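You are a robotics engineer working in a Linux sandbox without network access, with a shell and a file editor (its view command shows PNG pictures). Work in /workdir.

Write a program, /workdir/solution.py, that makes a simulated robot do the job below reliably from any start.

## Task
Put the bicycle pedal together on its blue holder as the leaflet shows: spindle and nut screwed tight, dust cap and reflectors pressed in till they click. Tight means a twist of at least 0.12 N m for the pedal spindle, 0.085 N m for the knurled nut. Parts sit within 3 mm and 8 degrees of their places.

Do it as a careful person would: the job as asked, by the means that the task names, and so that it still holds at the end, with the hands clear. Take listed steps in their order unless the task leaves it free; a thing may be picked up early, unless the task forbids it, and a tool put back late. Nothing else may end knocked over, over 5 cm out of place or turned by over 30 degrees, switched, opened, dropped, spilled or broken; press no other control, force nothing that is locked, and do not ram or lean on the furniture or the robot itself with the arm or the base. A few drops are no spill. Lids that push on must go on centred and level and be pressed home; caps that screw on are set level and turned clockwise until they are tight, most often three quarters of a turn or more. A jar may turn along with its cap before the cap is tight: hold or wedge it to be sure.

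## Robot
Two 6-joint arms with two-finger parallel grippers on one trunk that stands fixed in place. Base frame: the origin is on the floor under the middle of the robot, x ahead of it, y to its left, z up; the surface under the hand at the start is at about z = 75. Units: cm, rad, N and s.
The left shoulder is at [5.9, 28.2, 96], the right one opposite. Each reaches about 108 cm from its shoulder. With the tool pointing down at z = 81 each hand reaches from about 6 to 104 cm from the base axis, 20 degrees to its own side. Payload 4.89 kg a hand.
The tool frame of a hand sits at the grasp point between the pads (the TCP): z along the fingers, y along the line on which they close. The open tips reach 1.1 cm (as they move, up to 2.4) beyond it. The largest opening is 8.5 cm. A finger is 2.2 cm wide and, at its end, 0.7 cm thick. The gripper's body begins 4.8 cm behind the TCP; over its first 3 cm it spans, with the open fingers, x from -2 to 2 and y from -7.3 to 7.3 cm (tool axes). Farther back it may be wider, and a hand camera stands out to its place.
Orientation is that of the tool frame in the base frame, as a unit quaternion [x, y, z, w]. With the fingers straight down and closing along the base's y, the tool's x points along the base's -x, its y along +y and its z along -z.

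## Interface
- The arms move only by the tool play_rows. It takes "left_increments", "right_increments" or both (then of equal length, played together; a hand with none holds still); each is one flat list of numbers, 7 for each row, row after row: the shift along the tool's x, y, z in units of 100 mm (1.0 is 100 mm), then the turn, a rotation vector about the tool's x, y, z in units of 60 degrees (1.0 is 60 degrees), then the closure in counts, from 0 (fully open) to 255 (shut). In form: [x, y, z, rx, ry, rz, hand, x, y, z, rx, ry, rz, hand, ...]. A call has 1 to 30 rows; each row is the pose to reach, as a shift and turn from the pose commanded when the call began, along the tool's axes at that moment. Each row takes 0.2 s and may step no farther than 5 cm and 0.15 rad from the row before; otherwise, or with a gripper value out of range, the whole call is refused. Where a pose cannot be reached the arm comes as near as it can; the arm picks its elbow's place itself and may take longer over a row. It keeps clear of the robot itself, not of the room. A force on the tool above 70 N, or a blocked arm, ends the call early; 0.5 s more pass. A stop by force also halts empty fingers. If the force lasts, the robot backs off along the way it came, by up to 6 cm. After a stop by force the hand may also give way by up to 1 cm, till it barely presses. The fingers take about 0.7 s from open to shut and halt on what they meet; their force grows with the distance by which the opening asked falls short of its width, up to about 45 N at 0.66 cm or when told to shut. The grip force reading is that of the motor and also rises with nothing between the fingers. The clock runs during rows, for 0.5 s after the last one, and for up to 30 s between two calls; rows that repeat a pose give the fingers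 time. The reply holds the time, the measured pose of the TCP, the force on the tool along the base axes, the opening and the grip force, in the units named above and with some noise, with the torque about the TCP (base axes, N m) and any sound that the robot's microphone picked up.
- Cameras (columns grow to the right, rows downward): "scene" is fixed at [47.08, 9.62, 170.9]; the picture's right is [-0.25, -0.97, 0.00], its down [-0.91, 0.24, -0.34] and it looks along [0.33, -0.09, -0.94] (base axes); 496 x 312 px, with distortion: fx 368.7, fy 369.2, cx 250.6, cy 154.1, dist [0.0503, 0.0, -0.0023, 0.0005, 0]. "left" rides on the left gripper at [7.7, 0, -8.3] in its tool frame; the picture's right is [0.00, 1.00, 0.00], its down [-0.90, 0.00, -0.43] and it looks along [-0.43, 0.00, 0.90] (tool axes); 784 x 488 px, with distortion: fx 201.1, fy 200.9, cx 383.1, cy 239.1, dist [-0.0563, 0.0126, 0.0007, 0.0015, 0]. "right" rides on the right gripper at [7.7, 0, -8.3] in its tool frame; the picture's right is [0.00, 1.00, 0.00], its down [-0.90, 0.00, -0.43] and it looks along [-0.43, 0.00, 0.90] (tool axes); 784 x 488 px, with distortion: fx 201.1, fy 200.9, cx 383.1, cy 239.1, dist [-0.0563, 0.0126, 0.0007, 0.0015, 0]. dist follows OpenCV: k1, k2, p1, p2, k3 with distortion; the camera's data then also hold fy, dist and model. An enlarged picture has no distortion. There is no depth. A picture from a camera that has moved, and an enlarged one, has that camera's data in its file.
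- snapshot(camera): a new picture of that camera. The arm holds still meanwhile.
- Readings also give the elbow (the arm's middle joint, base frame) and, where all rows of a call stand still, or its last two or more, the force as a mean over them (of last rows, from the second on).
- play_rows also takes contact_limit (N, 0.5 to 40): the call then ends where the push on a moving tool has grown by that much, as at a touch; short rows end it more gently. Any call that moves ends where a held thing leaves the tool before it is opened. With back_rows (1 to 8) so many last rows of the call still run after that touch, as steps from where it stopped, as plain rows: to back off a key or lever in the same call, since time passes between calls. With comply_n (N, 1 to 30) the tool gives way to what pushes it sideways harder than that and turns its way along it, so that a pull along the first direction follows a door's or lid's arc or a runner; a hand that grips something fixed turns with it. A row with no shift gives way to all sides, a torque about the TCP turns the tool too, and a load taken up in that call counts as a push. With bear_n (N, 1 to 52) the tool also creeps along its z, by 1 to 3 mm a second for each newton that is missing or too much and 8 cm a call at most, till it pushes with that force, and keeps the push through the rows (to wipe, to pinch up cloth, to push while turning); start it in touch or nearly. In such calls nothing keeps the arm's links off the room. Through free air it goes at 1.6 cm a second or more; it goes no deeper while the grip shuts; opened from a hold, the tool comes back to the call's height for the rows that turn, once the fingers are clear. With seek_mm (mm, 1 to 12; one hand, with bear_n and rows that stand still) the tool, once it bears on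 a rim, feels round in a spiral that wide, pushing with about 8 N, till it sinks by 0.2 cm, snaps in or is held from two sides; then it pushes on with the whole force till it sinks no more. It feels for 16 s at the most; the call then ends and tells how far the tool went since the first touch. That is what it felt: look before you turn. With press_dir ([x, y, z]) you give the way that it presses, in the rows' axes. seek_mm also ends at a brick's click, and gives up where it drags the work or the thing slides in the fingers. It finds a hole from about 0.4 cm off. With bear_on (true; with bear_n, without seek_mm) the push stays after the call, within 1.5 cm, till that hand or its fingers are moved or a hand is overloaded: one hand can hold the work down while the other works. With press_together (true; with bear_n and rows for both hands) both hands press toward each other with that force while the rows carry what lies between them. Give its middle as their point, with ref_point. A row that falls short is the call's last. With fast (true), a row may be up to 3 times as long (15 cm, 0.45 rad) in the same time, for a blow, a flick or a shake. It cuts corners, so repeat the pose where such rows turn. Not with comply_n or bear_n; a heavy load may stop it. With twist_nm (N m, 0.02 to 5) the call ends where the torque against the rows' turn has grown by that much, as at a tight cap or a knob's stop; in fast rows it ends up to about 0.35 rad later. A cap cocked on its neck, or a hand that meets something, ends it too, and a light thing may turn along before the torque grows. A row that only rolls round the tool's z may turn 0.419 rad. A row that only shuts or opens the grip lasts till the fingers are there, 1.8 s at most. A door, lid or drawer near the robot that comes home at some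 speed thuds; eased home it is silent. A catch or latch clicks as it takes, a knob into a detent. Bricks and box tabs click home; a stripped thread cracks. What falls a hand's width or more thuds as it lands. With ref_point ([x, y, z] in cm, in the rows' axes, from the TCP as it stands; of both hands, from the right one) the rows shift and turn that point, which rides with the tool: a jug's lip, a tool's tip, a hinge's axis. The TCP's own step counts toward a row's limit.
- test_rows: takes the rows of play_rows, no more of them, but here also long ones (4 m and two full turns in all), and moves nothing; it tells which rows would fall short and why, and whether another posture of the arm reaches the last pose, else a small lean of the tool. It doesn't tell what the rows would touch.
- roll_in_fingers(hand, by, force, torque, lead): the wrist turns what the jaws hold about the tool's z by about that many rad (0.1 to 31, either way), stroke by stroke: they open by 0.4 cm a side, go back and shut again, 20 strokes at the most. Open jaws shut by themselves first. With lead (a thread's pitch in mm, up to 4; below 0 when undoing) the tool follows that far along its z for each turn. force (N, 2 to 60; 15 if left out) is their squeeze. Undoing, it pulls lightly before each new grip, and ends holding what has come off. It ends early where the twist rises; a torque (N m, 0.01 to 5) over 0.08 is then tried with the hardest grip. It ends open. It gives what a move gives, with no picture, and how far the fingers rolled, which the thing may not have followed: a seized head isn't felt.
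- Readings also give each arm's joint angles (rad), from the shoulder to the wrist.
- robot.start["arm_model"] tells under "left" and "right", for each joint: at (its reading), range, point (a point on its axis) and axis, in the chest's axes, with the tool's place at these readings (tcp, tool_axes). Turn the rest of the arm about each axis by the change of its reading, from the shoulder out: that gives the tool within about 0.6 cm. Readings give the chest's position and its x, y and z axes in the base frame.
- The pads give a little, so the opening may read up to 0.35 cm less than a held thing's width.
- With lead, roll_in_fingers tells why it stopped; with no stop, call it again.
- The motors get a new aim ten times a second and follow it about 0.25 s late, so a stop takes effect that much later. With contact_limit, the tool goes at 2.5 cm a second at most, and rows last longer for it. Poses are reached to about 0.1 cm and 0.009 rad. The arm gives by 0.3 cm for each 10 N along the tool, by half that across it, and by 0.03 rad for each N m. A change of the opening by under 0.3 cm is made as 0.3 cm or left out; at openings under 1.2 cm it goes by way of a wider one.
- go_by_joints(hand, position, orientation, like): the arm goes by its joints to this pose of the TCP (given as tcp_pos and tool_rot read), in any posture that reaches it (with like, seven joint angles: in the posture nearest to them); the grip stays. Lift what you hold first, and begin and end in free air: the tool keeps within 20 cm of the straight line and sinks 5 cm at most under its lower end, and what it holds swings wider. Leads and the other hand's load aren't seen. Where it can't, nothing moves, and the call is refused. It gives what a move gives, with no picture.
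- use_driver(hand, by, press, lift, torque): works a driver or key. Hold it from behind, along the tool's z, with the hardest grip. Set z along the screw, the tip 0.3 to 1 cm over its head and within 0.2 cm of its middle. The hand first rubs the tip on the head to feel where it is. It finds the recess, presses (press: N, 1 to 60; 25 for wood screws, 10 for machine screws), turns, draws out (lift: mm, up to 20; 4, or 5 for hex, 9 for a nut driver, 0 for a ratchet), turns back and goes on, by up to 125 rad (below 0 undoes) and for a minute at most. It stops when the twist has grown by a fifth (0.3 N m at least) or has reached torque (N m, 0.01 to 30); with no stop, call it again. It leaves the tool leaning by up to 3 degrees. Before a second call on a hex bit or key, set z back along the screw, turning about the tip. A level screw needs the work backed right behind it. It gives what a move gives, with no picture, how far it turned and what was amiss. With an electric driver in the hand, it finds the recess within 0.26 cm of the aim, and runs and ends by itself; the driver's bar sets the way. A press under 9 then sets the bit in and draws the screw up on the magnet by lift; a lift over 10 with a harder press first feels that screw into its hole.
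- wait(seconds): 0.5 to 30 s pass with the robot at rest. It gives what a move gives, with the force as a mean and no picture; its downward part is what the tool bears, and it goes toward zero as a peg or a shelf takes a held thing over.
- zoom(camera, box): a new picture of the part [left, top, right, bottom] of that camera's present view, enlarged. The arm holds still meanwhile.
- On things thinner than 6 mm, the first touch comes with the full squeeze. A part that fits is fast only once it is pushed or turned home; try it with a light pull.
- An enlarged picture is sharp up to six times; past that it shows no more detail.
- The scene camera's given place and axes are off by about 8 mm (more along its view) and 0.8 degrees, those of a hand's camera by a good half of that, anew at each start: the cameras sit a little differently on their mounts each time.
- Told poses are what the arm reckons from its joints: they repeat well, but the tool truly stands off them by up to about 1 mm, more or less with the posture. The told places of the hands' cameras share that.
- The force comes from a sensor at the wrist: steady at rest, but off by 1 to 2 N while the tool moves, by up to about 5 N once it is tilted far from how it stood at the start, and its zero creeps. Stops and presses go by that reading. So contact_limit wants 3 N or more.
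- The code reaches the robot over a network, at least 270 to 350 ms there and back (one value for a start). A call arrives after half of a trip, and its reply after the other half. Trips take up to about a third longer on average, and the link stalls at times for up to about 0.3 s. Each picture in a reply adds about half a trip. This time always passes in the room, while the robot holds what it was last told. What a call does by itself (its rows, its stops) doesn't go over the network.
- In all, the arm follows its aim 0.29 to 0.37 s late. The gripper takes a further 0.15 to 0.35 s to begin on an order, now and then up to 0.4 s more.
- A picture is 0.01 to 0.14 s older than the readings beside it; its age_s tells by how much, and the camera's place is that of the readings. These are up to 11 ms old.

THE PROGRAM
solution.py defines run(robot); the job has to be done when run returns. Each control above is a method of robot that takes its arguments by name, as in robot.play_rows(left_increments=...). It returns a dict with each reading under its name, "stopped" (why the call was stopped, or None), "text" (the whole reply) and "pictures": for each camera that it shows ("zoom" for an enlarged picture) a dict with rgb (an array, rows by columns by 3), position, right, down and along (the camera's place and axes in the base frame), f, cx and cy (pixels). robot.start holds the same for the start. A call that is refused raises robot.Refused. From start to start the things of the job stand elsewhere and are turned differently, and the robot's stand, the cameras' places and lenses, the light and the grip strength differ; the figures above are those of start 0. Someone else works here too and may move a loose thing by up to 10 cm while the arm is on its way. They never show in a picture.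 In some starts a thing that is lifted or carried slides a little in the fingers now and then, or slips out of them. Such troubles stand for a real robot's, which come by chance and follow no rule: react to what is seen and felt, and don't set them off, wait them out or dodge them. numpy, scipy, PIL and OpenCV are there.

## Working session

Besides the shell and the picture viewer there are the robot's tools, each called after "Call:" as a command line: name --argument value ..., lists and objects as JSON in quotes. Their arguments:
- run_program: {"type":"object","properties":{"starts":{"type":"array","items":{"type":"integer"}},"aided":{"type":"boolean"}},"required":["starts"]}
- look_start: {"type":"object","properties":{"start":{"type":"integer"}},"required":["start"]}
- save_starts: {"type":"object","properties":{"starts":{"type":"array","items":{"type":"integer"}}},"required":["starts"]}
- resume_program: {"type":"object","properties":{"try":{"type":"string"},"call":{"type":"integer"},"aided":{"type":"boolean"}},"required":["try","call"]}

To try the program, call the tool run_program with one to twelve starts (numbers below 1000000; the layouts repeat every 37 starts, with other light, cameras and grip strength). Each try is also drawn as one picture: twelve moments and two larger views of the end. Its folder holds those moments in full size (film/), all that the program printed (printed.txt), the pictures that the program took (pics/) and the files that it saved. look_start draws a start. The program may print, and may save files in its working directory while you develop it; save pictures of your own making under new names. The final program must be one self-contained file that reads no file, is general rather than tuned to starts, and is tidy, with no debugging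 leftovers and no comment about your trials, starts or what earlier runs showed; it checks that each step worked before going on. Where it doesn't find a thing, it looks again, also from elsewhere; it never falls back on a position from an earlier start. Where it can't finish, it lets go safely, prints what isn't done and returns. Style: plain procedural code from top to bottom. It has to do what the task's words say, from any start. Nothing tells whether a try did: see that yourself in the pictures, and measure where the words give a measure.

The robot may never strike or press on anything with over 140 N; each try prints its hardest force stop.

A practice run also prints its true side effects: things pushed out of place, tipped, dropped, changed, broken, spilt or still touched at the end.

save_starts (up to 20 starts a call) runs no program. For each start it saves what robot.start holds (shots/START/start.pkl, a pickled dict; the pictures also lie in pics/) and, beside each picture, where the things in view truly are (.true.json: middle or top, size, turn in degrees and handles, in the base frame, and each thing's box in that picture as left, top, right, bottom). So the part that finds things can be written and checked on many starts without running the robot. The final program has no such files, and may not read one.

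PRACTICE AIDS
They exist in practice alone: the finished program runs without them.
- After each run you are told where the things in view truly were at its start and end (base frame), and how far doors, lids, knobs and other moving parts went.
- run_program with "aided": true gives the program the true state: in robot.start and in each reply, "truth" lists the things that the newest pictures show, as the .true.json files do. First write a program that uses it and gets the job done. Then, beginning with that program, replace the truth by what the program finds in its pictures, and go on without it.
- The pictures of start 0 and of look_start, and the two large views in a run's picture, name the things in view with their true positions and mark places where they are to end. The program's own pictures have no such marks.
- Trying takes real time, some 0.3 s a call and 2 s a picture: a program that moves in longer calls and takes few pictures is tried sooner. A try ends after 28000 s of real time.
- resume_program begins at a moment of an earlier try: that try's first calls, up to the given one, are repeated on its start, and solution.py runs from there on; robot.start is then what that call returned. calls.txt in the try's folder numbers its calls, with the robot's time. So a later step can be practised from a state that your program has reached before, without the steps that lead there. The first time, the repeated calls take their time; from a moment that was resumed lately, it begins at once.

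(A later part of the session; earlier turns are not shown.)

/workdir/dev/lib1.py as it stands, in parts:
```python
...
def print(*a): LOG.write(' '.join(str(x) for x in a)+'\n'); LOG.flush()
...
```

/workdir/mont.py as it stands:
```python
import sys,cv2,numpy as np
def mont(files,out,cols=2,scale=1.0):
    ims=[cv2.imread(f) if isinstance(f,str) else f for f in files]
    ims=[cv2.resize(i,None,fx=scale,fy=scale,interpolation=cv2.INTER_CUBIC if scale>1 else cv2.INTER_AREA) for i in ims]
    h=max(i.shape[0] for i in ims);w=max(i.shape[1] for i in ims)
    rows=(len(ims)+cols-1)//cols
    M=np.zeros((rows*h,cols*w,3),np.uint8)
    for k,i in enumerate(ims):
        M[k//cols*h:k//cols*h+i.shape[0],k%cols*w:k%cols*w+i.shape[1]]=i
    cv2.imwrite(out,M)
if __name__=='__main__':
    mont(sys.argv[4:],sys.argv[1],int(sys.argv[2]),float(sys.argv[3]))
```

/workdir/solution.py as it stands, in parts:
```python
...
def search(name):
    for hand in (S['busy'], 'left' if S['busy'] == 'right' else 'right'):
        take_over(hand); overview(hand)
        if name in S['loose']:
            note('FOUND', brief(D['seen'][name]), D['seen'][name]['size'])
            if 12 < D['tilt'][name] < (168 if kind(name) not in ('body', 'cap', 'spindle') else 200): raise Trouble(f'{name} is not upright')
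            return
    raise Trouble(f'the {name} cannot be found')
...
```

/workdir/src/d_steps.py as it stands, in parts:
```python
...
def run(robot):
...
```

Call:
run_program --starts '[0,6,19,1]' --aided true

```text
start 0: the program ran to its end; ended at 958 s after 535 calls; force stops 0; side effects: none; picture: runs/021_start0/film.png
truly, at the start (base frame, cm): seal ring middle [78.0, 26.0, 77.4], turned -90.0 degrees; large bearing middle [87.0, 33.0, 77.4], turned -90.0 degrees; spacer sleeve middle [92.5, 2.4, 78.7], turned -162.0 degrees; pedal body middle [92.3, -15.6, 79.2], turned 86.0 degrees; small bearing middle [78.0, -9.0, 77.4], turned -90.0 degrees; pedal spindle middle [87.0, 19.0, 82.0], turned -90.0 degrees; knurled nut middle [78.0, -17.0, 77.2], turned -90.0 degrees; dust cap middle [75.7, -31.9, 77.2], turned -161.0 degrees; pedal reflector middle [87.5, -26.0, 79.1], turned -90.0 degrees; pedal reflector middle [92.5, -26.0, 79.1], turned -90.0 degrees; pedal holder middle [84.0, 4.0, 78.0], turned -90.0 degrees; pedal project board middle [84.0, 4.0, 76.7], turned -90.0 degrees
truly, at the end (base frame, cm): pedal body middle [84.1, 4.0, 84.5], turned 90.0 degrees; pedal spindle middle [84.1, 4.0, 83.9], turned -63.0 degrees; dust cap middle [84.1, 4.0, 88.6], turned -150.0 degrees; pedal reflector middle [84.1, -0.5, 84.8], turned -90.0 degrees; pedal reflector middle [84.1, 8.4, 84.8], turned -89.0 degrees
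The pedal is assembled.

start 6: the program ran to its end; ended at 1045 s after 634 calls; force stops 0; side effects: none; picture: runs/021_start6/film.png
truly, at the start (base frame, cm): seal ring middle [78.0, 16.0, 77.4], turned -90.0 degrees; large bearing middle [87.0, 23.0, 77.4], turned -90.0 degrees; spacer sleeve middle [87.9, -15.7, 78.7], turned -30.0 degrees; pedal body middle [94.4, 6.5, 79.2], turned 10.0 degrees; small bearing middle [78.0, -19.0, 77.4], turned -90.0 degrees; pedal spindle middle [87.0, 9.0, 82.0], turned -90.0 degrees; knurled nut middle [78.0, -27.0, 77.2], turned -90.0 degrees; dust cap middle [69.2, -20.9, 77.2], turned 14.0 degrees; pedal reflector middle [87.5, -36.0, 79.1], turned -90.0 degrees; pedal reflector middle [92.5, -36.0, 79.1], turned -90.0 degrees; pedal holder middle [84.0, -6.0, 78.0], turned -90.0 degrees; pedal project board middle [84.0, -6.0, 76.7], turned -90.0 degrees
truly, at the end (base frame, cm): spacer sleeve middle [84.0, -6.0, 84.7], turned -32.0 degrees; pedal body middle [84.0, -6.0, 84.5], turned -91.0 degrees; small bearing middle [84.0, -6.0, 87.6], turned -115.0 degrees; pedal spindle middle [84.0, -6.0, 83.9], turned -82.0 degrees; knurled nut middle [84.0, -6.0, 88.5], turned -60.0 degrees; dust cap middle [69.2, -20.9, 77.2], turned 14.0 degrees; pedal reflector middle [87.5, -36.0, 79.1], turned -90.0 degrees; pedal reflector middle [92.5, -36.0, 79.1], turned -90.0 degrees
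Stopped: the nut is not tight. Not done: nut, dust cap, body in line, first reflector, second reflector, last check of the body.

start 19: the program ran to its end; ended at 1106 s after 580 calls; force stops 0; side effects: none; picture: runs/021_start19/film.png
truly, at the start (base frame, cm): seal ring middle [83.0, 26.0, 77.4], turned -90.0 degrees; large bearing middle [92.0, 33.0, 77.4], turned -90.0 degrees; spacer sleeve middle [88.8, 23.5, 78.7], turned -33.0 degrees; pedal body middle [96.1, -8.9, 79.2], turned -5.0 degrees; small bearing middle [83.0, -9.0, 77.4], turned -90.0 degrees; pedal spindle middle [92.0, 19.0, 82.0], turned -90.0 degrees; knurled nut middle [83.0, -17.0, 77.2], turned -90.0 degrees; dust cap middle [75.6, -31.4, 77.2], turned 84.0 degrees; pedal reflector middle [92.5, -26.0, 79.1], turned -90.0 degrees; pedal reflector middle [97.5, -26.0, 79.1], turned -90.0 degrees; pedal holder middle [89.0, 4.0, 78.0], turned -90.0 degrees; pedal project board middle [89.0, 4.0, 76.7], turned -90.0 degrees
truly, at the end (base frame, cm): pedal body middle [89.1, 4.0, 84.5], turned 88.0 degrees; small bearing middle [89.1, 4.0, 87.5], turned -109.0 degrees; pedal spindle middle [89.1, 4.0, 83.9], turned -81.0 degrees; knurled nut middle [89.1, 4.0, 88.5], turned -31.0 degrees; dust cap middle [75.6, -31.4, 77.2], turned 84.0 degrees; pedal reflector middle [92.5, -26.0, 79.1], turned -90.0 degrees; pedal reflector middle [97.5, -26.0, 79.1], turned -90.0 degrees
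Stopped: the nut is not tight. Not done: nut, dust cap, body in line, first reflector, second reflector, last check of the body.

start 1: the program ran to its end; ended at 1217 s after 661 calls; force stops 0; side effects: none; picture: runs/021_start1/film.png
truly, at the start (base frame, cm): seal ring middle [83.0, 31.0, 77.4], turned -90.0 degrees; large bearing middle [92.0, 38.0, 77.4], turned -90.0 degrees; spacer sleeve middle [84.3, 27.7, 78.7], turned 144.0 degrees; pedal body middle [92.6, -12.3, 79.2], turned 86.0 degrees; small bearing middle [83.0, -4.0, 77.4], turned -90.0 degrees; pedal spindle middle [92.0, 24.0, 82.0], turned -90.0 degrees; knurled nut middle [83.0, -12.0, 77.2], turned -90.0 degrees; dust cap middle [74.1, -4.9, 77.2], turned -22.0 degrees; pedal reflector middle [92.5, -21.0, 79.1], turned -90.0 degrees; pedal reflector middle [97.5, -21.0, 79.1], turned -90.0 degrees
truly, at the end (base frame, cm): pedal body middle [89.0, 8.9, 84.5], turned 81.0 degrees; small bearing middle [89.0, 8.9, 87.6], turned -106.0 degrees; pedal spindle middle [89.0, 9.0, 83.9], turned -82.0 degrees; knurled nut middle [89.0, 9.0, 88.5], turned -31.0 degrees; dust cap middle [74.1, -4.9, 77.2], turned -22.0 degrees; pedal reflector middle [92.5, -21.0, 79.1], turned -90.0 degrees; pedal reflector middle [97.5, -21.0, 79.1], turned -90.0 degrees
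Stopped: the nut is not tight. Not done: nut, dust cap, body in line, first reflector, second reflector, last check of the body.
```

```bash
cd /workdir/runs; grep -vE "stroke |truth|plan |=====" 021_start0/log.txt | cut -c1-130 | tail -62; for s in 6 19 1; do echo "--- $s"; sed -n '/===== nut/,$p' 021_start$s/log.txt | grep -vE "stroke nut [0-4]" | cut -c1-130 | head -42; done
```

```text
#213 t=379 press large bearing 22 0.0 False
#214 t=382 press large bearing 29 -0.01 False
#215 t=384 press large bearing 36 -0.03 False
#216 t=387 press large bearing 43 -0.03 False
#217 t=390 press large bearing 50 -0.04 False
#217 t=390 pressed large bearing ('left', (0.0), 25) -0.04 False
#232 t=409 held sleeve slide [-0.06  0.04 -0.01] tilt 1 yaw -132.0 
#235 t=417 set sleeve foot 6.02 enough 6.25
#249 t=441 held body slide [-0.1  -0.14 -0.  ] tilt 0 yaw 90.0 
#252 t=448 set body foot 5.27 enough 5.55
#267 t=477 held small bearing slide [-0.   -0.05  0.04] tilt 0 yaw -60.0 
#270 t=481 set small bearing foot 12.75 enough 12.8
#272 t=487 twisted in small bearing 12.31
#280 t=501 press small bearing 22 1.3 False
#281 t=504 press small bearing 29 0.82 False
#282 t=506 press small bearing 36 -0.05 False
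#283 t=509 press small bearing 43 -0.05 False
#284 t=511 press small bearing 50 -0.06 False
#284 t=511 pressed small bearing ('left', (0.0), 0) -0.06 False
#286 t=514    text ['stopped in row 1 (left hand): the held thing left the tool; the commanded pose is now the measured one']
#300 t=537 held nut slide [ 0.04 -0.11  0.01] tilt 0 yaw -41.0 
#303 t=541 set nut foot 12.64 enough 12.8
#305 t=547 twisted in nut 12.6
#306 t=549 strokes nut ('left', 0, (90.0), (-150.0))
#363 t=678 twist 82 0.085 1.68
#364 t=680 twist 78 0.065 1.68
#365 t=682 twist 74 0.095 1.68
#370 t=690 twist 70 0.06 1.68
#375 t=697 twist 66 0.105 1.68
#380 t=704 twist 62 0.16 1.68
#389 t=717 tightened 0.13
#389 t=717 strokes nut ('left', 0, (90.0), (-150.0))
#406 t=742 twist 82 0.11 1.72
#411 t=749 twist 78 0.118 1.72
#412 t=751 twist 74 0.115 1.72
#413 t=753 twist 70 0.075 1.68
#418 t=760 twist 66 0.095 1.68
#423 t=768 twist 62 0.157 1.68
#432 t=781 tightened 0.13
#437 t=790 pressed nut ('left', (0.0), 0) 0.14 False
#443 t=803 GONE cap cap:[82.6, -26.9, 77.2] z76.2 y-159 t0
#448 t=809 FOUND cap:[82.6, -26.9, 77.2] z76.2 y-159 t0 [2.6, 2.6, 2.0]
#458 t=825 held cap slide [ 0.04 -0.11 -0.01] tilt 0 yaw -150.0 
#461 t=830 set cap foot 11.51 enough 11.9
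#471 t=851 press cap 20 0.0 False
#472 t=853    text ['heard: snap']
#472 t=853 press cap 30 -0.1 True
#472 t=853 pressed cap ('left', (0.0), 0) -0.1 True
#478 t=859 fitted body:[84.1, 4.0, 84.5] z81.5 y90 t0
#478 t=859 body yaw error 0.0
#490 t=880 held reflector 1 slide [-0.06 -0.08  0.05] tilt 1 yaw -90.0 
#493 t=886 set reflector 1 foot 7.52 enough 9.0
#500 t=900    text ['heard: snap']
#500 t=900 press reflector 1 15 -0.09 True
#500 t=900 pressed reflector 1 ('right', (0.0), 0) -0.09 True
#514 t=919 held reflector 2 slide [-0.01  0.03 -0.04] tilt 1 yaw -90.0 
#517 t=925 set reflector 2 foot 7.63 enough 9.0
#526 t=946    text ['heard: snap']
#526 t=946 press reflector 2 15 -0.1 True
#526 t=946 pressed reflector 2 ('left', (1.0), 0) -0.1 True
#533 t=953 fitted body:[84.1, 4.0, 84.5] z81.5 y90 t0
#533 t=953 body yaw error 0.0
--- 6
#320 t=546 ===== nut
#320 t=546 plan nut ('right', (0.0), 0, ([0. , 0. , 0.5]), ([0., 0., 2.]), 2.9) [ 78.  -27.   76.8]
#331 t=562 held nut slide [-0.02  0.05 -0.06] tilt 0 yaw -60.0 
#334 t=566 set nut foot 12.62 enough 12.8
#336 t=572 twisted in nut 12.6
#337 t=573 strokes nut ('right', 0, (90.0), (-150.0))
#377 t=674 stroke nut 5.49 None
#382 t=685 stroke nut 5.98 stopped in row 10 (right hand): the torque grew by the amoun
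#391 t=698 twist 82 0.1 1.68
#392 t=700 twist 78 0.11 1.68
#393 t=702 twist 74 0.11 1.68
#398 t=709 twist 70 0.075 1.68
#403 t=716 twist 66 0.137 1.72
#408 t=723 twist 62 0.105 1.72
#413 t=729 twist 58 0.09 1.72
#414 t=731 twist 54 0.09 1.72
#415 t=733 twist 50 0.04 1.68
#420 t=740 twist 42 0.08 1.68
#425 t=746 twist 38 0.19 1.68
#434 t=758 tightened 0.133
#439 t=766 pressed nut ('right', (0.0), 0) 0.29 False
#440 t=767 strokes nut ('right', 0, (90.0), (-150.0))
#446 t=777 stroke nut 5.99 stopped in row 2 (right hand): the torque grew by the amount
#454 t=788 twist 82 0.102 1.64
#455 t=790 twist 78 0.112 1.64
#460 t=797 twist 74 0.097 1.68
#465 t=804 twist 70 0.092 1.68
#470 t=810 twist 66 0.154 1.72
#479 t=822 tightened 0.127
#484 t=831 pressed nut ('right', (0.0), 0) 0.28 False
#485 t=832 strokes nut ('right', 0, (90.0), (-150.0))
#491 t=842 stroke nut 5.99 stopped in row 2 (right hand): the torque grew by the amount
#503 t=858 twist 82 0.085 1.68
#508 t=865 twist 78 0.053 1.64
#513 t=872 twist 75 0.095 1.68
#518 t=878 twist 70 0.088 1.68
#523 t=885 twist 66 0.178 1.72
#532 t=897 tightened 0.145
#537 t=906 pressed nut ('right', (0.0), 0) 0.27 False
#538 t=906 strokes nut ('right', 0, (90.0), (-150.0))
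#544 t=916 stroke nut 6.0 stopped in row 2 (right hand): the torque grew by the amount
#552 t=927 twist 82 0.115 1.68
--- 19
#271 t=538 ===== nut
#271 t=538 plan nut ('right', (0.0), 15, ([0. , 0. , 0.5]), ([0., 0., 2.]), 2.9) [ 83.  -17.   76.8]
#283 t=560 held nut slide [-0.05 -0.01  0.12] tilt 0 yaw -29.0 
#286 t=564 set nut foot 12.62 enough 12.8
#288 t=569 twisted in nut 12.58
#289 t=571 strokes nut ('left', 15, (40.0), (-90.0))
#362 t=776 stroke nut 5.21 None
#367 t=789 stroke nut 5.57 None
#372 t=803 stroke nut 5.93 None
#377 t=813 stroke nut 5.97 stopped in row 3 (left hand): the torque grew by the amount 
#386 t=826 twist 32 0.107 1.73
#387 t=828 twist 28 0.066 1.68
#388 t=830 twist 24 0.107 1.68
#389 t=832 twist 20 0.096 1.68
#394 t=838 twist 16 0.074 1.68
#399 t=846 twist 12 0.118 1.68
#404 t=853 twist 9 0.207 1.68
#413 t=865 tightened 0.152
#418 t=873 pressed nut ('left', (0.0), 10) 0.29 False
#419 t=874 strokes nut ('left', 20, (50.0), (-100.0))
#425 t=883 stroke nut 5.98 stopped in row 2 (left hand): the torque grew by the amount 
#437 t=900 twist 42 0.165 1.68
#446 t=912 tightened 0.116
#451 t=920 pressed nut ('left', (0.0), 10) 0.27 False
#452 t=921 strokes nut ('left', 20, (50.0), (-100.0))
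#458 t=930 stroke nut 5.98 stopped in row 2 (left hand): the torque grew by the amount 
#470 t=946 twist 42 0.139 1.68
#475 t=954 twist 38 0.131 1.68
#480 t=961 twist 34 0.13 1.73
#485 t=969 twist 30 0.145 1.73
#490 t=976 twist 26 0.088 1.73
#491 t=978 twist 22 0.112 1.73
#492 t=979 twist 18 0.102 1.68
#497 t=986 twist 14 0.067 1.63
#502 t=994 twist 10 0.158 1.68
#511 t=1007 tightened 0.101
#511 t=1007 strokes nut ('left', 20, (50.0), (-100.0))
#516 t=1014 stroke nut 5.98 stopped in row 2 (left hand): the torque grew by the amount 
#528 t=1031 twist 42 0.165 1.68
#537 t=1043 tightened 0.113
#537 t=1043 strokes nut ('left', 20, (50.0), (-100.0))
#541 t=1048 stroke nut 5.99 stopped in row 2 (left hand): the torque grew by the amount 
--- 1
#274 t=509 ===== nut
#274 t=509 plan nut ('left', (-30.0), 10, ([0. , 0. , 0.5]), ([0., 0., 2.]), 2.9) [ 83.  -12.   76.8]
#285 t=527 held nut slide [-0.03  0.02  0.03] tilt 1 yaw -29.0 
#288 t=531 set nut foot 12.6 enough 12.8
#290 t=536 twisted in nut 12.56
#291 t=539 strokes nut ('left', 3, (60.0), (-100.0))
#346 t=707 stroke nut 5.05 None
#351 t=722 stroke nut 5.49 None
#356 t=738 stroke nut 5.93 None
#361 t=750 stroke nut 5.97 stopped in row 4 (left hand): the torque grew by the amount 
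#370 t=764 twist 52 0.087 1.64
#371 t=765 twist 48 0.117 1.67
#376 t=773 twist 44 0.074 1.67
#381 t=780 twist 40 0.077 1.67
#386 t=788 twist 36 0.138 1.73
#391 t=797 twist 32 0.104 1.73
#392 t=798 twist 28 0.097 1.73
#393 t=800 twist 24 0.077 1.73
#394 t=802 twist 20 0.047 1.67
#399 t=810 twist 12 0.085 1.67
#404 t=817 twist 8 0.099 1.67
#409 t=825 twist 4 0.119 1.73
#410 t=826 twist 0 0.097 1.73
#411 t=828 twist -4 0.078 1.73
#412 t=830 twist -8 0.038 1.67
#421 t=844 tightened -0.045
#421 t=844 strokes nut ('left', 0, (90.0), (-150.0))
#426 t=852 stroke nut 5.97 stopped in row 2 (left hand): the torque grew by the amount 
#434 t=864 twist 82 0.092 1.64
#435 t=865 twist 78 0.112 1.64
#440 t=873 twist 74 0.09 1.67
#445 t=881 twist 70 0.075 1.67
#450 t=888 twist 66 0.115 1.73
#451 t=890 twist 63 0.102 1.73
#452 t=892 twist 58 0.112 1.73
#453 t=894 twist 54 0.062 1.73
#454 t=896 twist 50 0.012 1.67
#455 t=898 twist 42 0.113 1.67
#460 t=905 twist 38 0.077 1.67
#465 t=913 twist 35 0.147 1.73
#470 t=920 twist 30 0.112 1.73
#471 t=922 twist 26 0.072 1.73
```

```bash
cd /workdir/runs; ls -l --time-style=full-iso 021_start1/solution.py 021_start1/log.txt 021_start0/log.txt| cut -c30-; python3 - <<'E'
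import re
for l in open('017_start0/log.txt'):
    m=re.search(r'az=(\S+).*M=\[(.*?)\] w=(\S+)',l)
    if m: print(m[1],m[2].split()[-1],m[3],end=' | ')
    elif 'truth' in l: print(re.findall(r"\('(\w+ \w+)', \[.*?\], (\S+),",l))
E
grep -E "^#(36[0-9]|37[0-1]|41[0-9]|42[01]) t=[0-9.]* [lr] " 021_start1/moves.txt | cut -c1-150; grep -E "twist|tighten" 021_start{0,6,19,1}/log.txt | awk '$2<"t=400"' | grep -E " t=[23].. " | cut -c1-70 | cut -d/ -f1,2 | sed 's/log.txt://' | awk '{printf "%s %s %s %s; ", substr($1,10,2),$3,$4,$5} /tighten/{print ""}'
```

```text
8 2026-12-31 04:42:10.827260967 +0000 021_start0/log.txt
4 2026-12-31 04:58:55.199303330 +0000 021_start1/log.txt
7 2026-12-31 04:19:19.909304500 +0000 021_start1/solution.py
-85.5 -0.01 2.56 | [('pedal spindle', '-82.0'), ('knurled nut', '-79.0')]
90.0 -0.01 2.56 | 89.9 -0.05 1.68 | 84.3 0.05 1.68 | 78.2 0.12 1.68 | 72.3 0.1 1.68 | [('pedal spindle', '-82.0'), ('knurled nut', '-94.0'), ('pedal holder', '-90.0')]
66.6 0.18 1.64 | 60.6 0.18 1.68 | 54.6 0.25 1.68 | [('pedal spindle', '-90.0'), ('knurled nut', '-104.0'), ('pedal holder', '-90.0')]
48.5 0.22 1.72 | 42.3 0.15 1.72 | 36.3 0.05 1.68 | [('pedal spindle', '-90.0'), ('knurled nut', '-104.0'), ('pedal holder', '-90.0')]
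30.5 0.21 1.68 | 24.5 0.22 1.68 | 18.4 0.21 1.72 | [('pedal spindle', '-90.0'), ('knurled nut', '-104.0'), ('pedal holder', '-90.0')]
12.2 0.16 1.72 | 6.0 0.07 1.68 | 0.5 0.2 1.68 | [('pedal spindle', '-90.0'), ('knurled nut', '-104.0'), ('pedal holder', '-90.0')]
-5.4 0.22 1.68 | -11.4 0.24 1.72 | -17.8 0.15 1.72 | [('pedal spindle', '-90.0'), ('knurled nut', '-104.0'), ('pedal holder', '-90.0')]
-23.9 0.06 1.68 | -29.4 0.18 1.64 | -35.6 0.21 1.68 | [('pedal spindle', '-90.0'), ('knurled nut', '-104.0'), ('pedal holder', '-90.0')]
-41.3 0.24 1.72 | -47.6 0.14 1.72 | -53.7 0.05 1.68 | [('pedal spindle', '-90.0'), ('knurled nut', '-104.0'), ('pedal holder', '-90.0')]
-59.6 0.2 1.68 | -65.4 0.24 1.68 | -71.7 0.23 1.72 | [('pedal spindle', '-90.0'), ('knurled nut', '-104.0'), ('pedal holder', '-90.0')]
-77.7 0.16 1.72 | -83.7 0.07 1.68 | -89.6 0.2 1.64 | [('pedal spindle', '-90.0'), ('knurled nut', '-104.0'), ('pedal holder', '-90.0')]
-90.1 -0.01 2.56 | [('pedal spindle', '-90.0'), ('knurled nut', '-104.0'), ('pedal holder', '-90.0')]
#360 t=748.3 l n=1  p=[88.96  8.94 90.62] az=60.3 tilt=3.0 F=[0.5, -0.6, -0.4] M=[0.0, -0.12, -0.02] w=1.73 g=34.7 
#361 t=749.8 l n=20 {'twist_nm': 0.08} p=[88.95  8.94 90.61] az=47.4 tilt=3.0 F=[-0.1, 0.1, -0.4] M=[-0.06, -0.09, -0.09] w=1.67 g=34.5 ['stopped in r
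#362 t=751.4 l n=1  p=[88.95  8.94 90.61] az=47.5 tilt=3.0 F=[-0.8, 0.5, -0.4] M=[-0.06, -0.1, -0.02] w=2.56 g=0.2 
#363 t=752.9 l n=2  p=[88.95  8.94 90.6 ] az=60.2 tilt=3.0 F=[-0.1, -0.1, -0.4] M=[0.0, -0.01, -0.02] w=2.56 g=0.1 
#364 t=754.2 l n=1  p=[88.96  8.94 90.63] az=60.0 tilt=3.0 F=[-0.1, -0.2, -0.6] M=[0.03, -0.01, -0.02] w=2.56 g=0.0 
#365 t=755.6 l n=2  p=[88.96  8.94 90.62] az=60.0 tilt=3.0 F=[-0.1, -0.2, -0.5] M=[0.03, -0.02, -0.02] w=2.56 g=0.0 
#366 t=757.0 l n=2  p=[88.96  8.95 90.62] az=60.0 tilt=3.0 F=[-0.2, 0.0, -0.5] M=[0.0, -0.04, -0.02] w=2.56 g=0.0 
#367 t=758.4 l n=2  p=[88.96  8.95 90.62] az=60.0 tilt=3.0 F=[-0.2, -0.2, -0.6] M=[0.02, -0.03, -0.01] w=2.56 g=0.1 
#368 t=759.8 l n=2  p=[88.96  8.95 90.62] az=60.0 tilt=3.0 F=[-0.1, -0.2, -0.4] M=[0.02, -0.02, -0.02] w=2.56 g=0.1 
#369 t=761.6 l n=1  p=[88.96  8.93 90.5 ] az=60.0 tilt=3.0 F=[0.2, -0.3, -0.4] M=[-0.02, -0.01, -0.02] w=1.67 g=34.9 
#370 t=763.5 l n=4  p=[88.97  8.95 90.51] az=52.2 tilt=3.0 F=[-0.7, 0.6, -0.6] M=[-0.08, -0.09, 0.07] w=1.64 g=34.8 
#371 t=765.4 l n=4  p=[88.95  8.92 90.51] az=48.3 tilt=3.1 F=[0.4, 2.1, 0.3] M=[0.05, -0.19, 0.1] w=1.67 g=34.1 
#410 t=826.4 l n=4  p=[88.94  8.99 90.57] az=0.2 tilt=3.1 F=[0.1, 0.8, -1.1] M=[-0.09, 0.02, 0.08] w=1.73 g=35.1 
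#411 t=828.2 l n=4  p=[88.95  8.99 90.58] az=-3.7 tilt=3.1 F=[-0.1, -0.1, -0.9] M=[0.01, -0.01, 0.06] w=1.73 g=34.8 
#412 t=830.1 l n=4  p=[88.96  8.99 90.58] az=-8.0 tilt=3.1 F=[-0.1, -0.2, -0.5] M=[0.05, 0.0, 0.02] w=1.67 g=35.0 
#413 t=831.6 l n=2  p=[88.96  8.99 90.58] az=-8.1 tilt=3.1 F=[-0.1, -0.4, -0.5] M=[0.08, 0.01, -0.01] w=1.67 g=34.3 
#414 t=832.9 l n=2  p=[88.95  8.99 90.58] az=-8.1 tilt=3.1 F=[0.1, -0.3, -0.6] M=[0.08, 0.04, -0.03] w=1.67 g=34.8 
#415 t=834.4 l n=2  p=[88.95  8.99 90.59] az=-8.3 tilt=3.1 F=[-0.1, 0.0, -0.7] M=[0.03, 0.01, -0.09] w=1.67 g=35.0 
#416 t=835.8 l n=2  p=[88.96  8.99 90.59] az=-8.3 tilt=3.1 F=[-0.1, -0.2, -0.5] M=[0.04, 0.02, -0.11] w=1.67 g=34.5 
#417 t=838.3 l n=1  p=[88.96  8.99 90.58] az=-8.3 tilt=3.1 F=[-0.4, 0.6, 0.0] M=[-0.09, -0.07, -0.02] w=2.59 g=0.0 
#418 t=839.7 l n=2  p=[88.95  8.98 90.59] az=-8.3 tilt=3.1 F=[-0.8, 0.6, 0.0] M=[-0.09, -0.12, -0.02] w=2.59 g=0.1 
#419 t=841.2 l n=2  p=[88.96  8.99 90.59] az=-8.3 tilt=3.1 F=[-0.4, 0.6, 0.0] M=[-0.08, -0.07, -0.01] w=2.59 g=0.0 
#420 t=842.7 l n=2  p=[88.95  8.99 90.59] az=-8.3 tilt=3.1 F=[-0.6, 0.5, -0.1] M=[-0.08, -0.09, -0.02] w=2.59 g=0.0 
#421 t=844.0 l n=2  p=[88.95  8.98 90.59] az=-8.3 tilt=3.1 F=[-0.6, 0.7, -0.1] M=[-0.09, -0.1, -0.01] w=2.59 g=0.1 
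0/ twist 62 0.196; 0/ twist 59 0.231; 0/ tightened 0.139 ; 
0/ twist 51 0.708; 0/ tightened 0.586 ; 
0/ twisted in large; 6/ twist 110 0.194; 6/ twist 106 0.227; 6/ tightened 0.144 ; 
6/ twist 100 0.234; 6/ tightened 0.157 ; 
6/ twist 92 0.485; 6/ tightened 0.357 ; 
6/ twisted in large; 19 twist -2 0.056; 19 twist -6 0.127; 19 twist -10 0.153; 19 twist -14 0.153; 19 twist -17 0.138; 19 twist -21 0.23; 19 tightened 0.236 ; 
19 twisted in large; 1/ twist 48 0.226; 1/ tightened 0.142 ; 
1/ twist 40 0.178; 1/ twist 37 0.521; 1/ tightened 0.46 ; 
1/ twisted in large; 
```

```bash
cd /workdir/runs; ls -l --time-style=full-iso 021_start*/log.txt 021_start*/v0*_over.pkl | cut -c36-55,71- | awk '{print $2,$3}' | sort | sed -n '1~2p' | cut -c1-60; grep -h "heard\|crack" 021*/log.txt | cut -c1-80; ls 021_start0 | grep pkl | sed 's/.pkl//' | tr '\n' ' '; ls 021_start0/pics | head -5
cat > /workdir/vw.py <<'E'
import sys,glob,cv2,pickle,numpy as np
from mont import mont
def load(run,n):
    f=glob.glob(f'/workdir/runs/{run}/v{int(n):04d}_*.pkl')[0]; d=pickle.load(open(f,'rb'))
    g=glob.glob(f'/workdir/runs/{run}/pics/{int(n):03d}_*.png')[0]
    d['pic']['rgb']=cv2.imread(g)[...,::-1].copy(); return d
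if __name__=='__main__':
    cols,sc=int(sys.argv[1]),float(sys.argv[2]); ims=[]
    for a in sys.argv[3:]:
        if '_' in a: run=a; continue
        d=load(run,a); im=d['pic']['rgb'][::-1,::-1,::-1].copy(); cv2.putText(im,f"{run[4:]} {a} {d['tag']}",(5,24),0,0.8,(255,0,255),2); ims.append(im)
    mont(ims,'/workdir/pics/m.png',cols,sc)
E
```

```text
04:19:25.28808start1/v0003_over.pkl 
04:19:25.40702start19/v0003_over.pkl 
04:19:27.46046start1/v0005_over.pkl 
04:19:27.85199start19/v0005_over.pkl 
04:19:39.30234start1/v0014_over.pkl 
04:19:43.73120start19/v0017_over.pkl 
04:19:47.19408start0/v0020_over.pkl 
04:19:52.42238start6/v0026_over.pkl 
04:39:33.15399start0/v0446_over.pkl 
04:42:10.82726start0/log.txt 
04:57:03.33929start19/log.txt 
#472 t=853    text ['heard: snap']
#500 t=900    text ['heard: snap']
#526 t=946    text ['heard: snap']
v0003_over v0005_over v0007_cal v0008_calz v0010_cal v0011_calz v0013_cal v0014_calz v0016_cal v0017_calz v0020_over v0022_over v0024_cal v0025_calz v0027_cal v0028_calz v0030_cal v0031_calz v0033_cal v0034_calz v0036_cal v0037_calz v0039_cal v0040_calz v0044_see_spindle v0047_see_spindle v0051_held_spindle v0052_tower v0107_tower v0108_fitted_spindle v0138_tower v0139_fitted_spindle v0165_see_seal v0168_see_seal v0172_held_seal v0173_tower v0178_held_seal v0179_tower v0184_held_seal v0185_tower v0193_see_large_bearing v0196_see_large_bearing v0200_held_large_bearing v0201_tower v0225_see_sleeve v0228_see_sleeve v0232_held_sleeve v0233_tower v0242_see_body v0245_see_body v0249_held_body v0250_tower v0260_see_small_bearing v0263_see_small_bearing v0267_held_small_bearing v0268_tower v0293_see_nut v0296_see_nut v0300_held_nut v0301_tower v0311_tower v0443_see_cap v0446_over v0448_over v0451_see_cap v0454_see_cap v0458_held_cap v0459_tower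 v0468_tower v0478_fitted_body v0483_see_reflector v0486_see_reflector v0490_held_reflector v0491_tower v0507_see_reflector v0510_see_reflector v0514_held_reflector v0515_tower v0523_tower v0533_fitted_body 000_left.json
000_left.png
000_right.json
000_right.png
000_scene.json
```

```bash
cd /workdir/runs; for s in 0 6 19 1; do grep -E " set |twisted|pressed|SLID|MOVED|GONE|LOST" 021_start$s/log.txt | sed 's/^#[0-9]* t=[0-9]* //; s/ enough.*//; s/(.*)//' | tr '\n' ';' | cut -c1-900; echo; done; cd ..; python3 vw.py 3 0.72 021_start0 3 5 20 021_start1 3 14 021_start6 26 021_start19 5 17 021_start0 24 25 27 33
```

```text
set spindle foot 3.17;twisted in spindle 3.15;set seal foot 5.75;set seal foot 5.81;set seal foot 4.8;set large bearing foot 5.77;twisted in large bearing 5.19;pressed large bearing  -0.04 False;set sleeve foot 6.02;set body foot 5.27;set small bearing foot 12.75;twisted in small bearing 12.31;pressed small bearing  -0.06 False;set nut foot 12.64;twisted in nut 12.6;pressed nut  0.14 False;GONE cap cap:[82.6, -26.9, 77.2] z76.2 y-159 t0;set cap foot 11.51;pressed cap  -0.1 True;set reflector 1 foot 7.52;pressed reflector 1  -0.09 True;set reflector 2 foot 7.63;pressed reflector 2  -0.1 True;

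set spindle foot 3.19;twisted in spindle 3.16;set seal foot 5.12;set seal foot 5.8;set seal foot 5.1;set large bearing foot 5.76;twisted in large bearing 5.42;pressed large bearing  0.06 False;set sleeve foot 5.99;set body foot 5.3;set small bearing foot 12.74;twisted in small bearing 12.37;pressed small bearing  0.09 False;set nut foot 12.62;twisted in nut 12.6;pressed nut  0.29 False;pressed nut  0.28 False;pressed nut  0.27 False;pressed nut  0.29 False;pressed nut  0.28 False;

set spindle foot 3.17;twisted in spindle 3.15;set seal foot 5.01;set large bearing foot 5.77;twisted in large bearing 5.25;pressed large bearing  0.07 False;set sleeve foot 6.0;set body foot 5.31;set small bearing foot 12.73;twisted in small bearing 12.12;pressed small bearing  0.01 False;set nut foot 12.62;twisted in nut 12.58;pressed nut  0.29 False;pressed nut  0.27 False;pressed nut  0.27 False;

set spindle foot 3.18;twisted in spindle 3.16;set seal foot 5.75;set seal foot 5.02;set large bearing foot 5.78;twisted in large bearing 5.38;pressed large bearing  0.12 False;set sleeve foot 6.01;set body foot 5.29;set small bearing foot 12.77;twisted in small bearing 12.24;pressed small bearing  0.02 False;set nut foot 12.6;twisted in nut 12.56;pressed nut  0.26 False;
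Traceback (most recent call last):
  File "/workdir/vw.py", line 11, in <module>
    d=load(run,a); im=d['pic']['rgb'][::-1,::-1,::-1].copy(); cv2.putText(im,f"{run[4:]} {a} {d['tag']}",(5,24),0,0.8,(255,0,255),2); ims.append(im)
  File "/workdir/vw.py", line 5, in load
    g=glob.glob(f'/workdir/runs/{run}/pics/{int(n):03d}_*.png')[0]
      ~~~~~~~~~~~~~~~~~~~~~~~~~~~~~~~~~~~~~~~~~~~~~~~~~~~~~~~~~^^^
IndexError: list index out of range
```

View /workdir/pics/m.png

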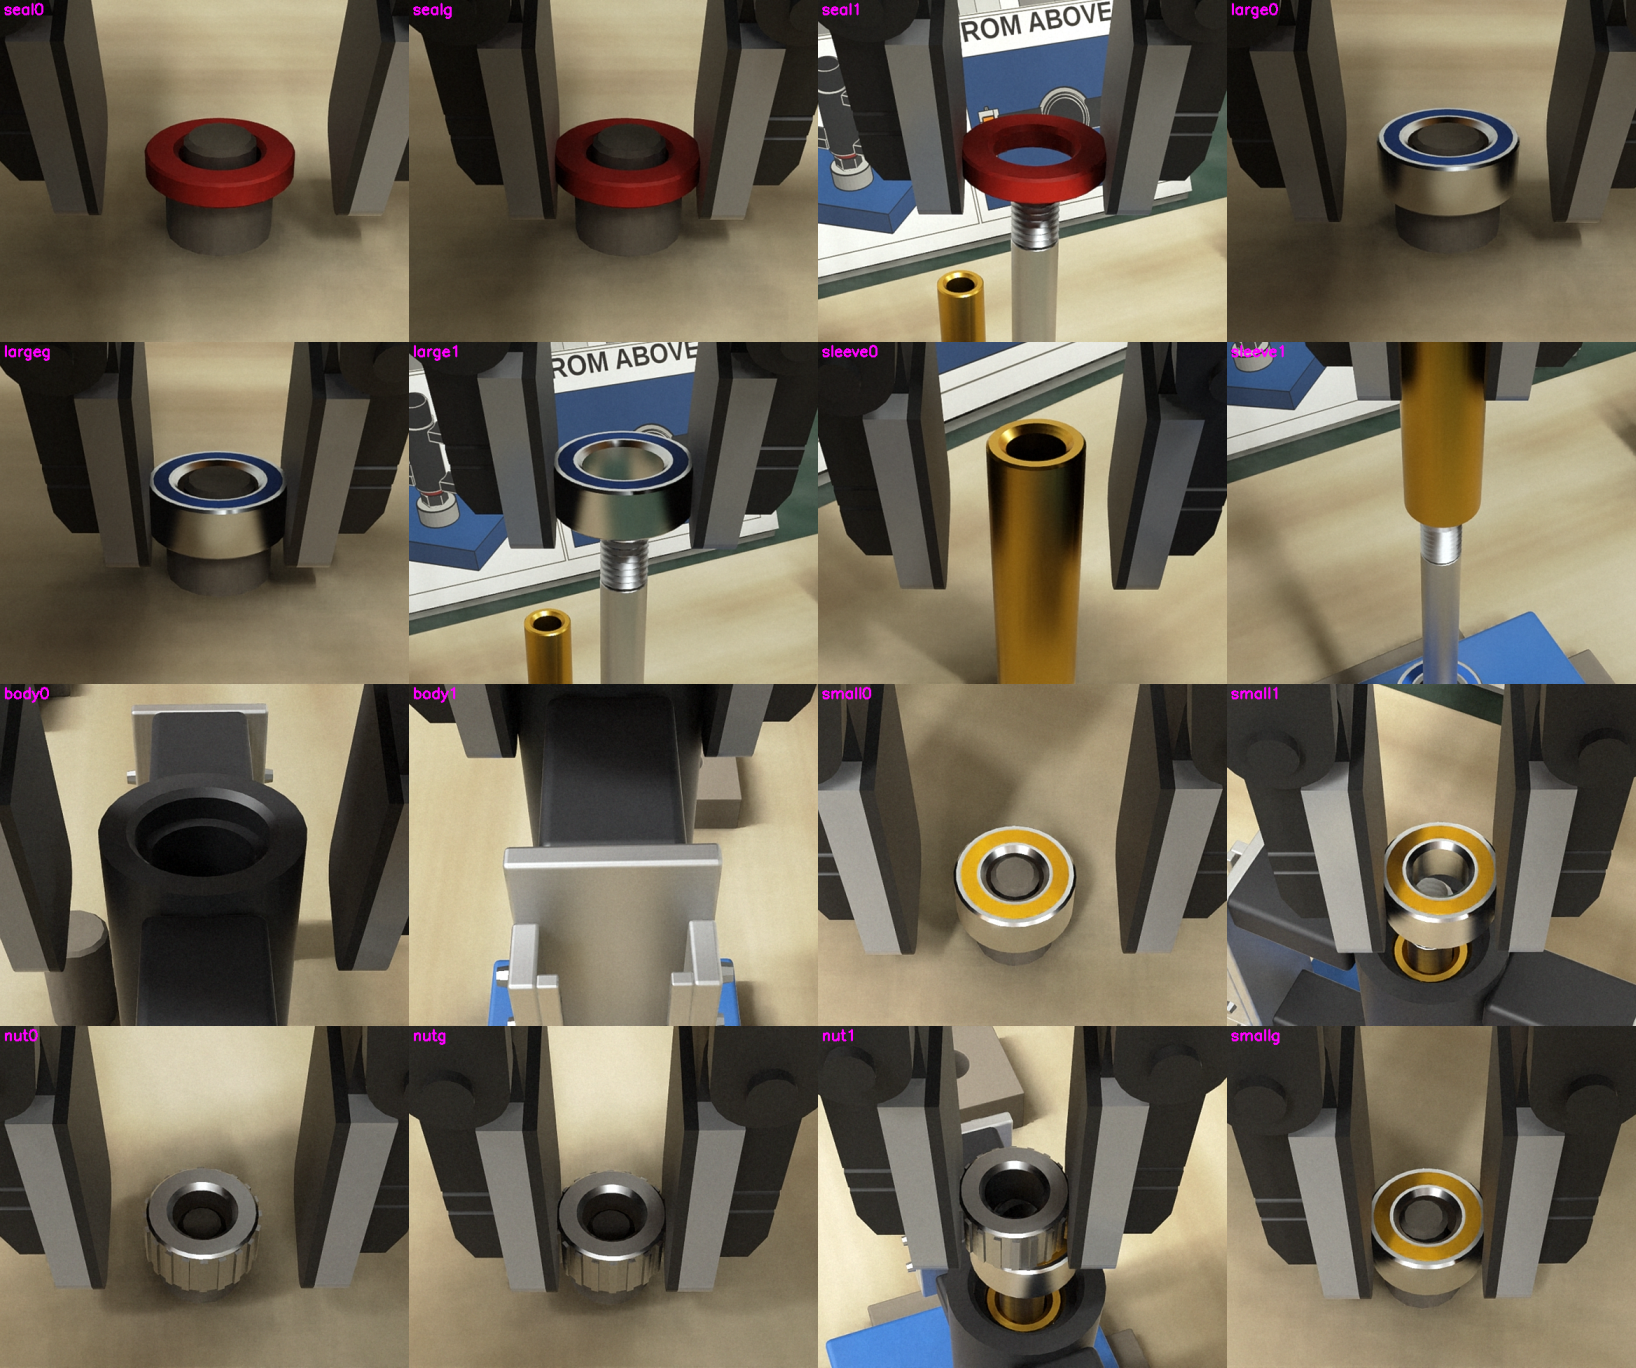

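```bash
cd /workdir/runs; ls 021_start0/pics | grep png | tr '\n' ' ' | cut -c1-900; echo; ls 021_start0/pics | grep -c png; ls 021_start0/*.pkl | wc -l; grep -E "^#(17[4-6]|18[0-2]|18[6-8]) t=[0-9.]* [lr] " 021_start0/moves.txt | cut -c1-150; grep -A12 "== seal" 021_start6/log.txt | cut -c1-170 | grep -E "truth|set"; grep -A12 "== seal" 021_start19/log.txt | cut -c1-170 | grep -E "truth|set"
```

```text
000_left.png 000_right.png 000_scene.png 003_zoom.png 006_zoom.png 008_zoom.png 009_zoom.png 012_zoom.png 013_zoom.png 015_zoom.png 016_zoom.png 019_zoom.png 020_zoom.png 024_zoom.png 027_zoom.png 029_zoom.png 030_zoom.png 033_zoom.png 034_zoom.png 036_zoom.png 037_zoom.png 040_zoom.png 041_zoom.png 044_zoom.png 045_zoom.png 047_zoom.png 048_zoom.png 049_left.png 053_zoom.png 057_zoom.png 062_zoom.png 063_zoom.png 134_zoom.png 135_zoom.png 168_zoom.png 169_zoom.png 194_left.png 198_zoom.png 201_zoom.png 206_zoom.png 207_zoom.png 212_zoom.png 213_zoom.png 219_zoom.png 220_zoom.png 225_left.png 229_zoom.png 232_zoom.png 237_zoom.png 238_zoom.png 260_left.png 264_zoom.png 267_zoom.png 272_zoom.png 273_zoom.png 277_left.png 283_zoom.png 286_zoom.png 290_zoom.png 291_zoom.png 295_right.png 302_zoom.png 305_zoom.png 310_zoom.png 311_zoom.png 332_left.png 337_zoom.png 341_zoom.png 345_zoom.png 

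96
80
#174 t=299.3 l n=2  p=[83.32  4.02 91.42] az=-0.1 tilt=24.7 F=[0.0, -0.8, -0.5] M=[0.14, -0.04, 0.0] w=2.28 g=45.2 
#175 t=304.6 l n=22 {'contact_limit': 8} p=[83.29  4.   83.92] az=-0.0 tilt=25.0 F=[-0.5, -0.5, -1.0] M=[0.07, -0.05, -0.03] w=2.28 g=44.8 ["stopped i
#176 t=307.1 l n=3  p=[83.26  3.92 92.81] az=-0.0 tilt=25.0 F=[0.4, -0.6, -1.2] M=[0.11, -0.03, -0.03] w=2.28 g=45.2 
#180 t=310.8 l n=2  p=[83.29  4.02 91.45] az=-0.0 tilt=25.0 F=[0.6, -0.2, -0.5] M=[0.06, 0.03, -0.03] w=2.28 g=44.8 
#181 t=315.9 l n=22 {'contact_limit': 8} p=[83.27  4.04 83.98] az=-0.0 tilt=25.0 F=[0.0, -1.0, -1.4] M=[0.17, -0.1, 0.0] w=2.28 g=44.0 ["stopped in ro
#182 t=317.5 l n=3  p=[83.28  4.06 92.81] az=-0.0 tilt=25.0 F=[-0.3, -0.2, -1.4] M=[0.07, -0.13, -0.06] w=2.28 g=44.7 
#186 t=321.2 l n=2  p=[83.28  3.97 91.44] az=-0.0 tilt=25.0 F=[0.4, -0.6, -0.6] M=[0.1, -0.01, -0.02] w=2.28 g=45.0 
#187 t=326.6 l n=22 {'contact_limit': 8} p=[83.25  4.01 82.97] az=-0.0 tilt=25.1 F=[-1.4, 0.5, 3.9] M=[0.04, -0.06, -0.03] w=2.28 g=44.9 
#188 t=328.6 l n=1  p=[83.25  4.01 82.97] az=-0.0 tilt=25.2 F=[0.2, 0.0, 0.0] M=[0.04, 0.01, -0.05] w=3.16 g=0.0 
#205 t=339 set seal foot 5.12 enough 5.1
#211 t=349 set seal foot 5.8 enough 5.1
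#217 t=360 set seal foot 5.1 enough 5.1
#219 t=361    truth seal:[84.0, -6.0, 81.2] z81.0 y-90 t0 | spindle:[84.0, -6.0, 83.9] z78.6 y-82 t0 | holder:[84.0, -6.0, 78.0] z76.2 y-92 t0
#234 t=390 set large bearing foot 5.76 enough 6.3
#169 t=356 set seal foot 5.01 enough 5.1
#171 t=357    truth seal:[89.0, 4.1, 81.2] z81.0 y-90 t0 | spindle:[89.0, 4.0, 83.9] z78.6 y-80 t0 | holder:[89.0, 4.0, 78.0] z76.2 y-91 t0
#185 t=382 set large bearing foot 5.77 enough 6.3
```

```bash
cd /workdir; python3 - <<'E'
s=open('vw.py').read()
s=s.replace("    g=glob.glob(f'/workdir/runs/{run}/pics/{int(n):03d}_*.png')[0]\n","    g=sorted(glob.glob(f'/workdir/runs/{run}/pics/*_zoom.png'),key=lambda x:int(x.split('/')[-1].split('_')[0]))[sorted(glob.glob(f'/workdir/runs/{run}/v*.pkl')).index(f)]\n")
open('vw.py','w').write(s)
E
python3 vw.py 3 0.72 021_start0 3 5 20 021_start1 3 14 021_start6 26 021_start19 5 17 021_start0 24 25 27 33
```

```text
(no output)
```

View /workdir/pics/m.png

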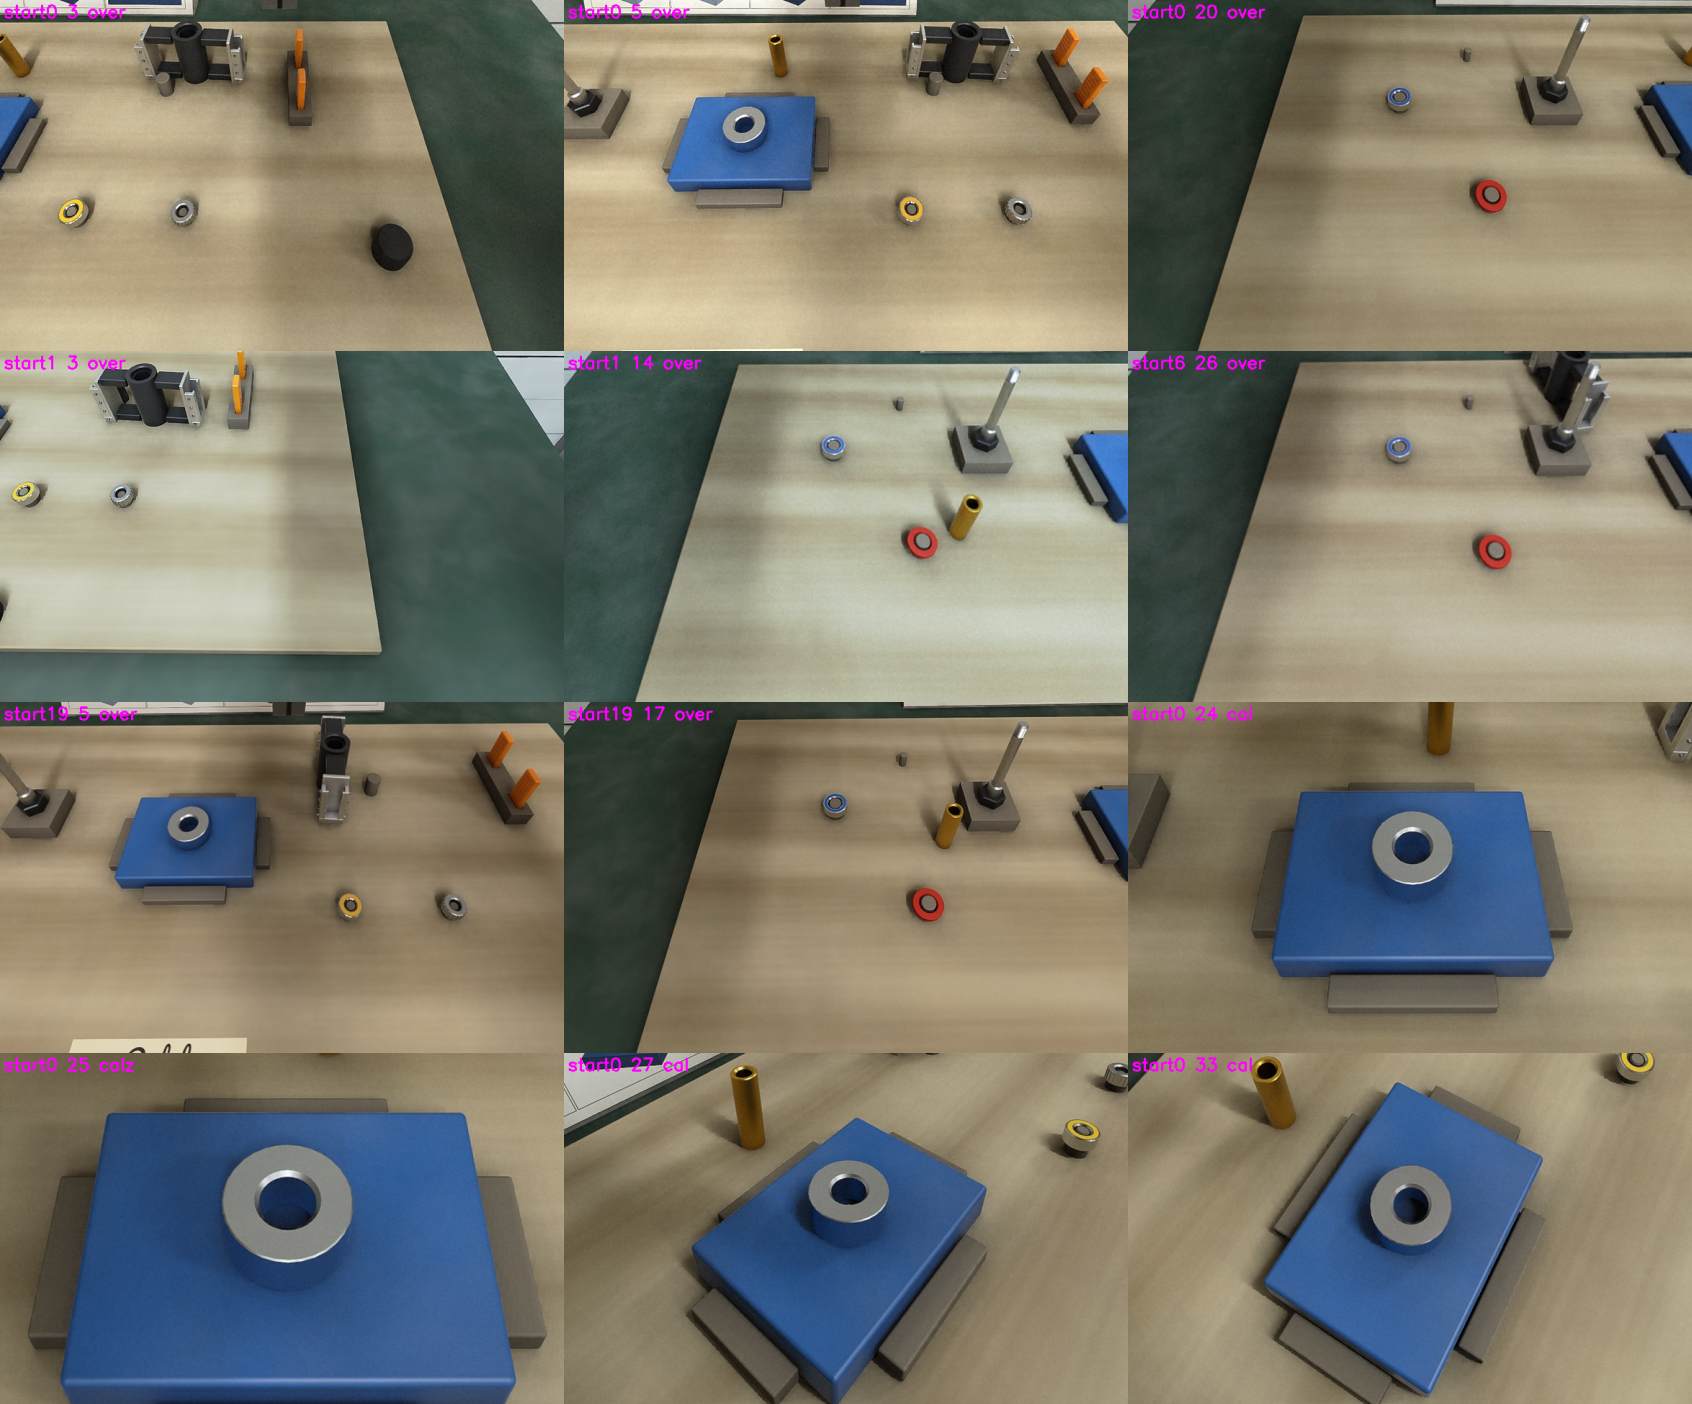

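```bash
cd /workdir; python3 vw.py 4 0.56 021_start0 44 47 51 52 107 108 165 173 201 225 232 233 242 249 250 268 293 301 311 451 458 459 468 478 483 490 491 533
```

```text
(no output)
```

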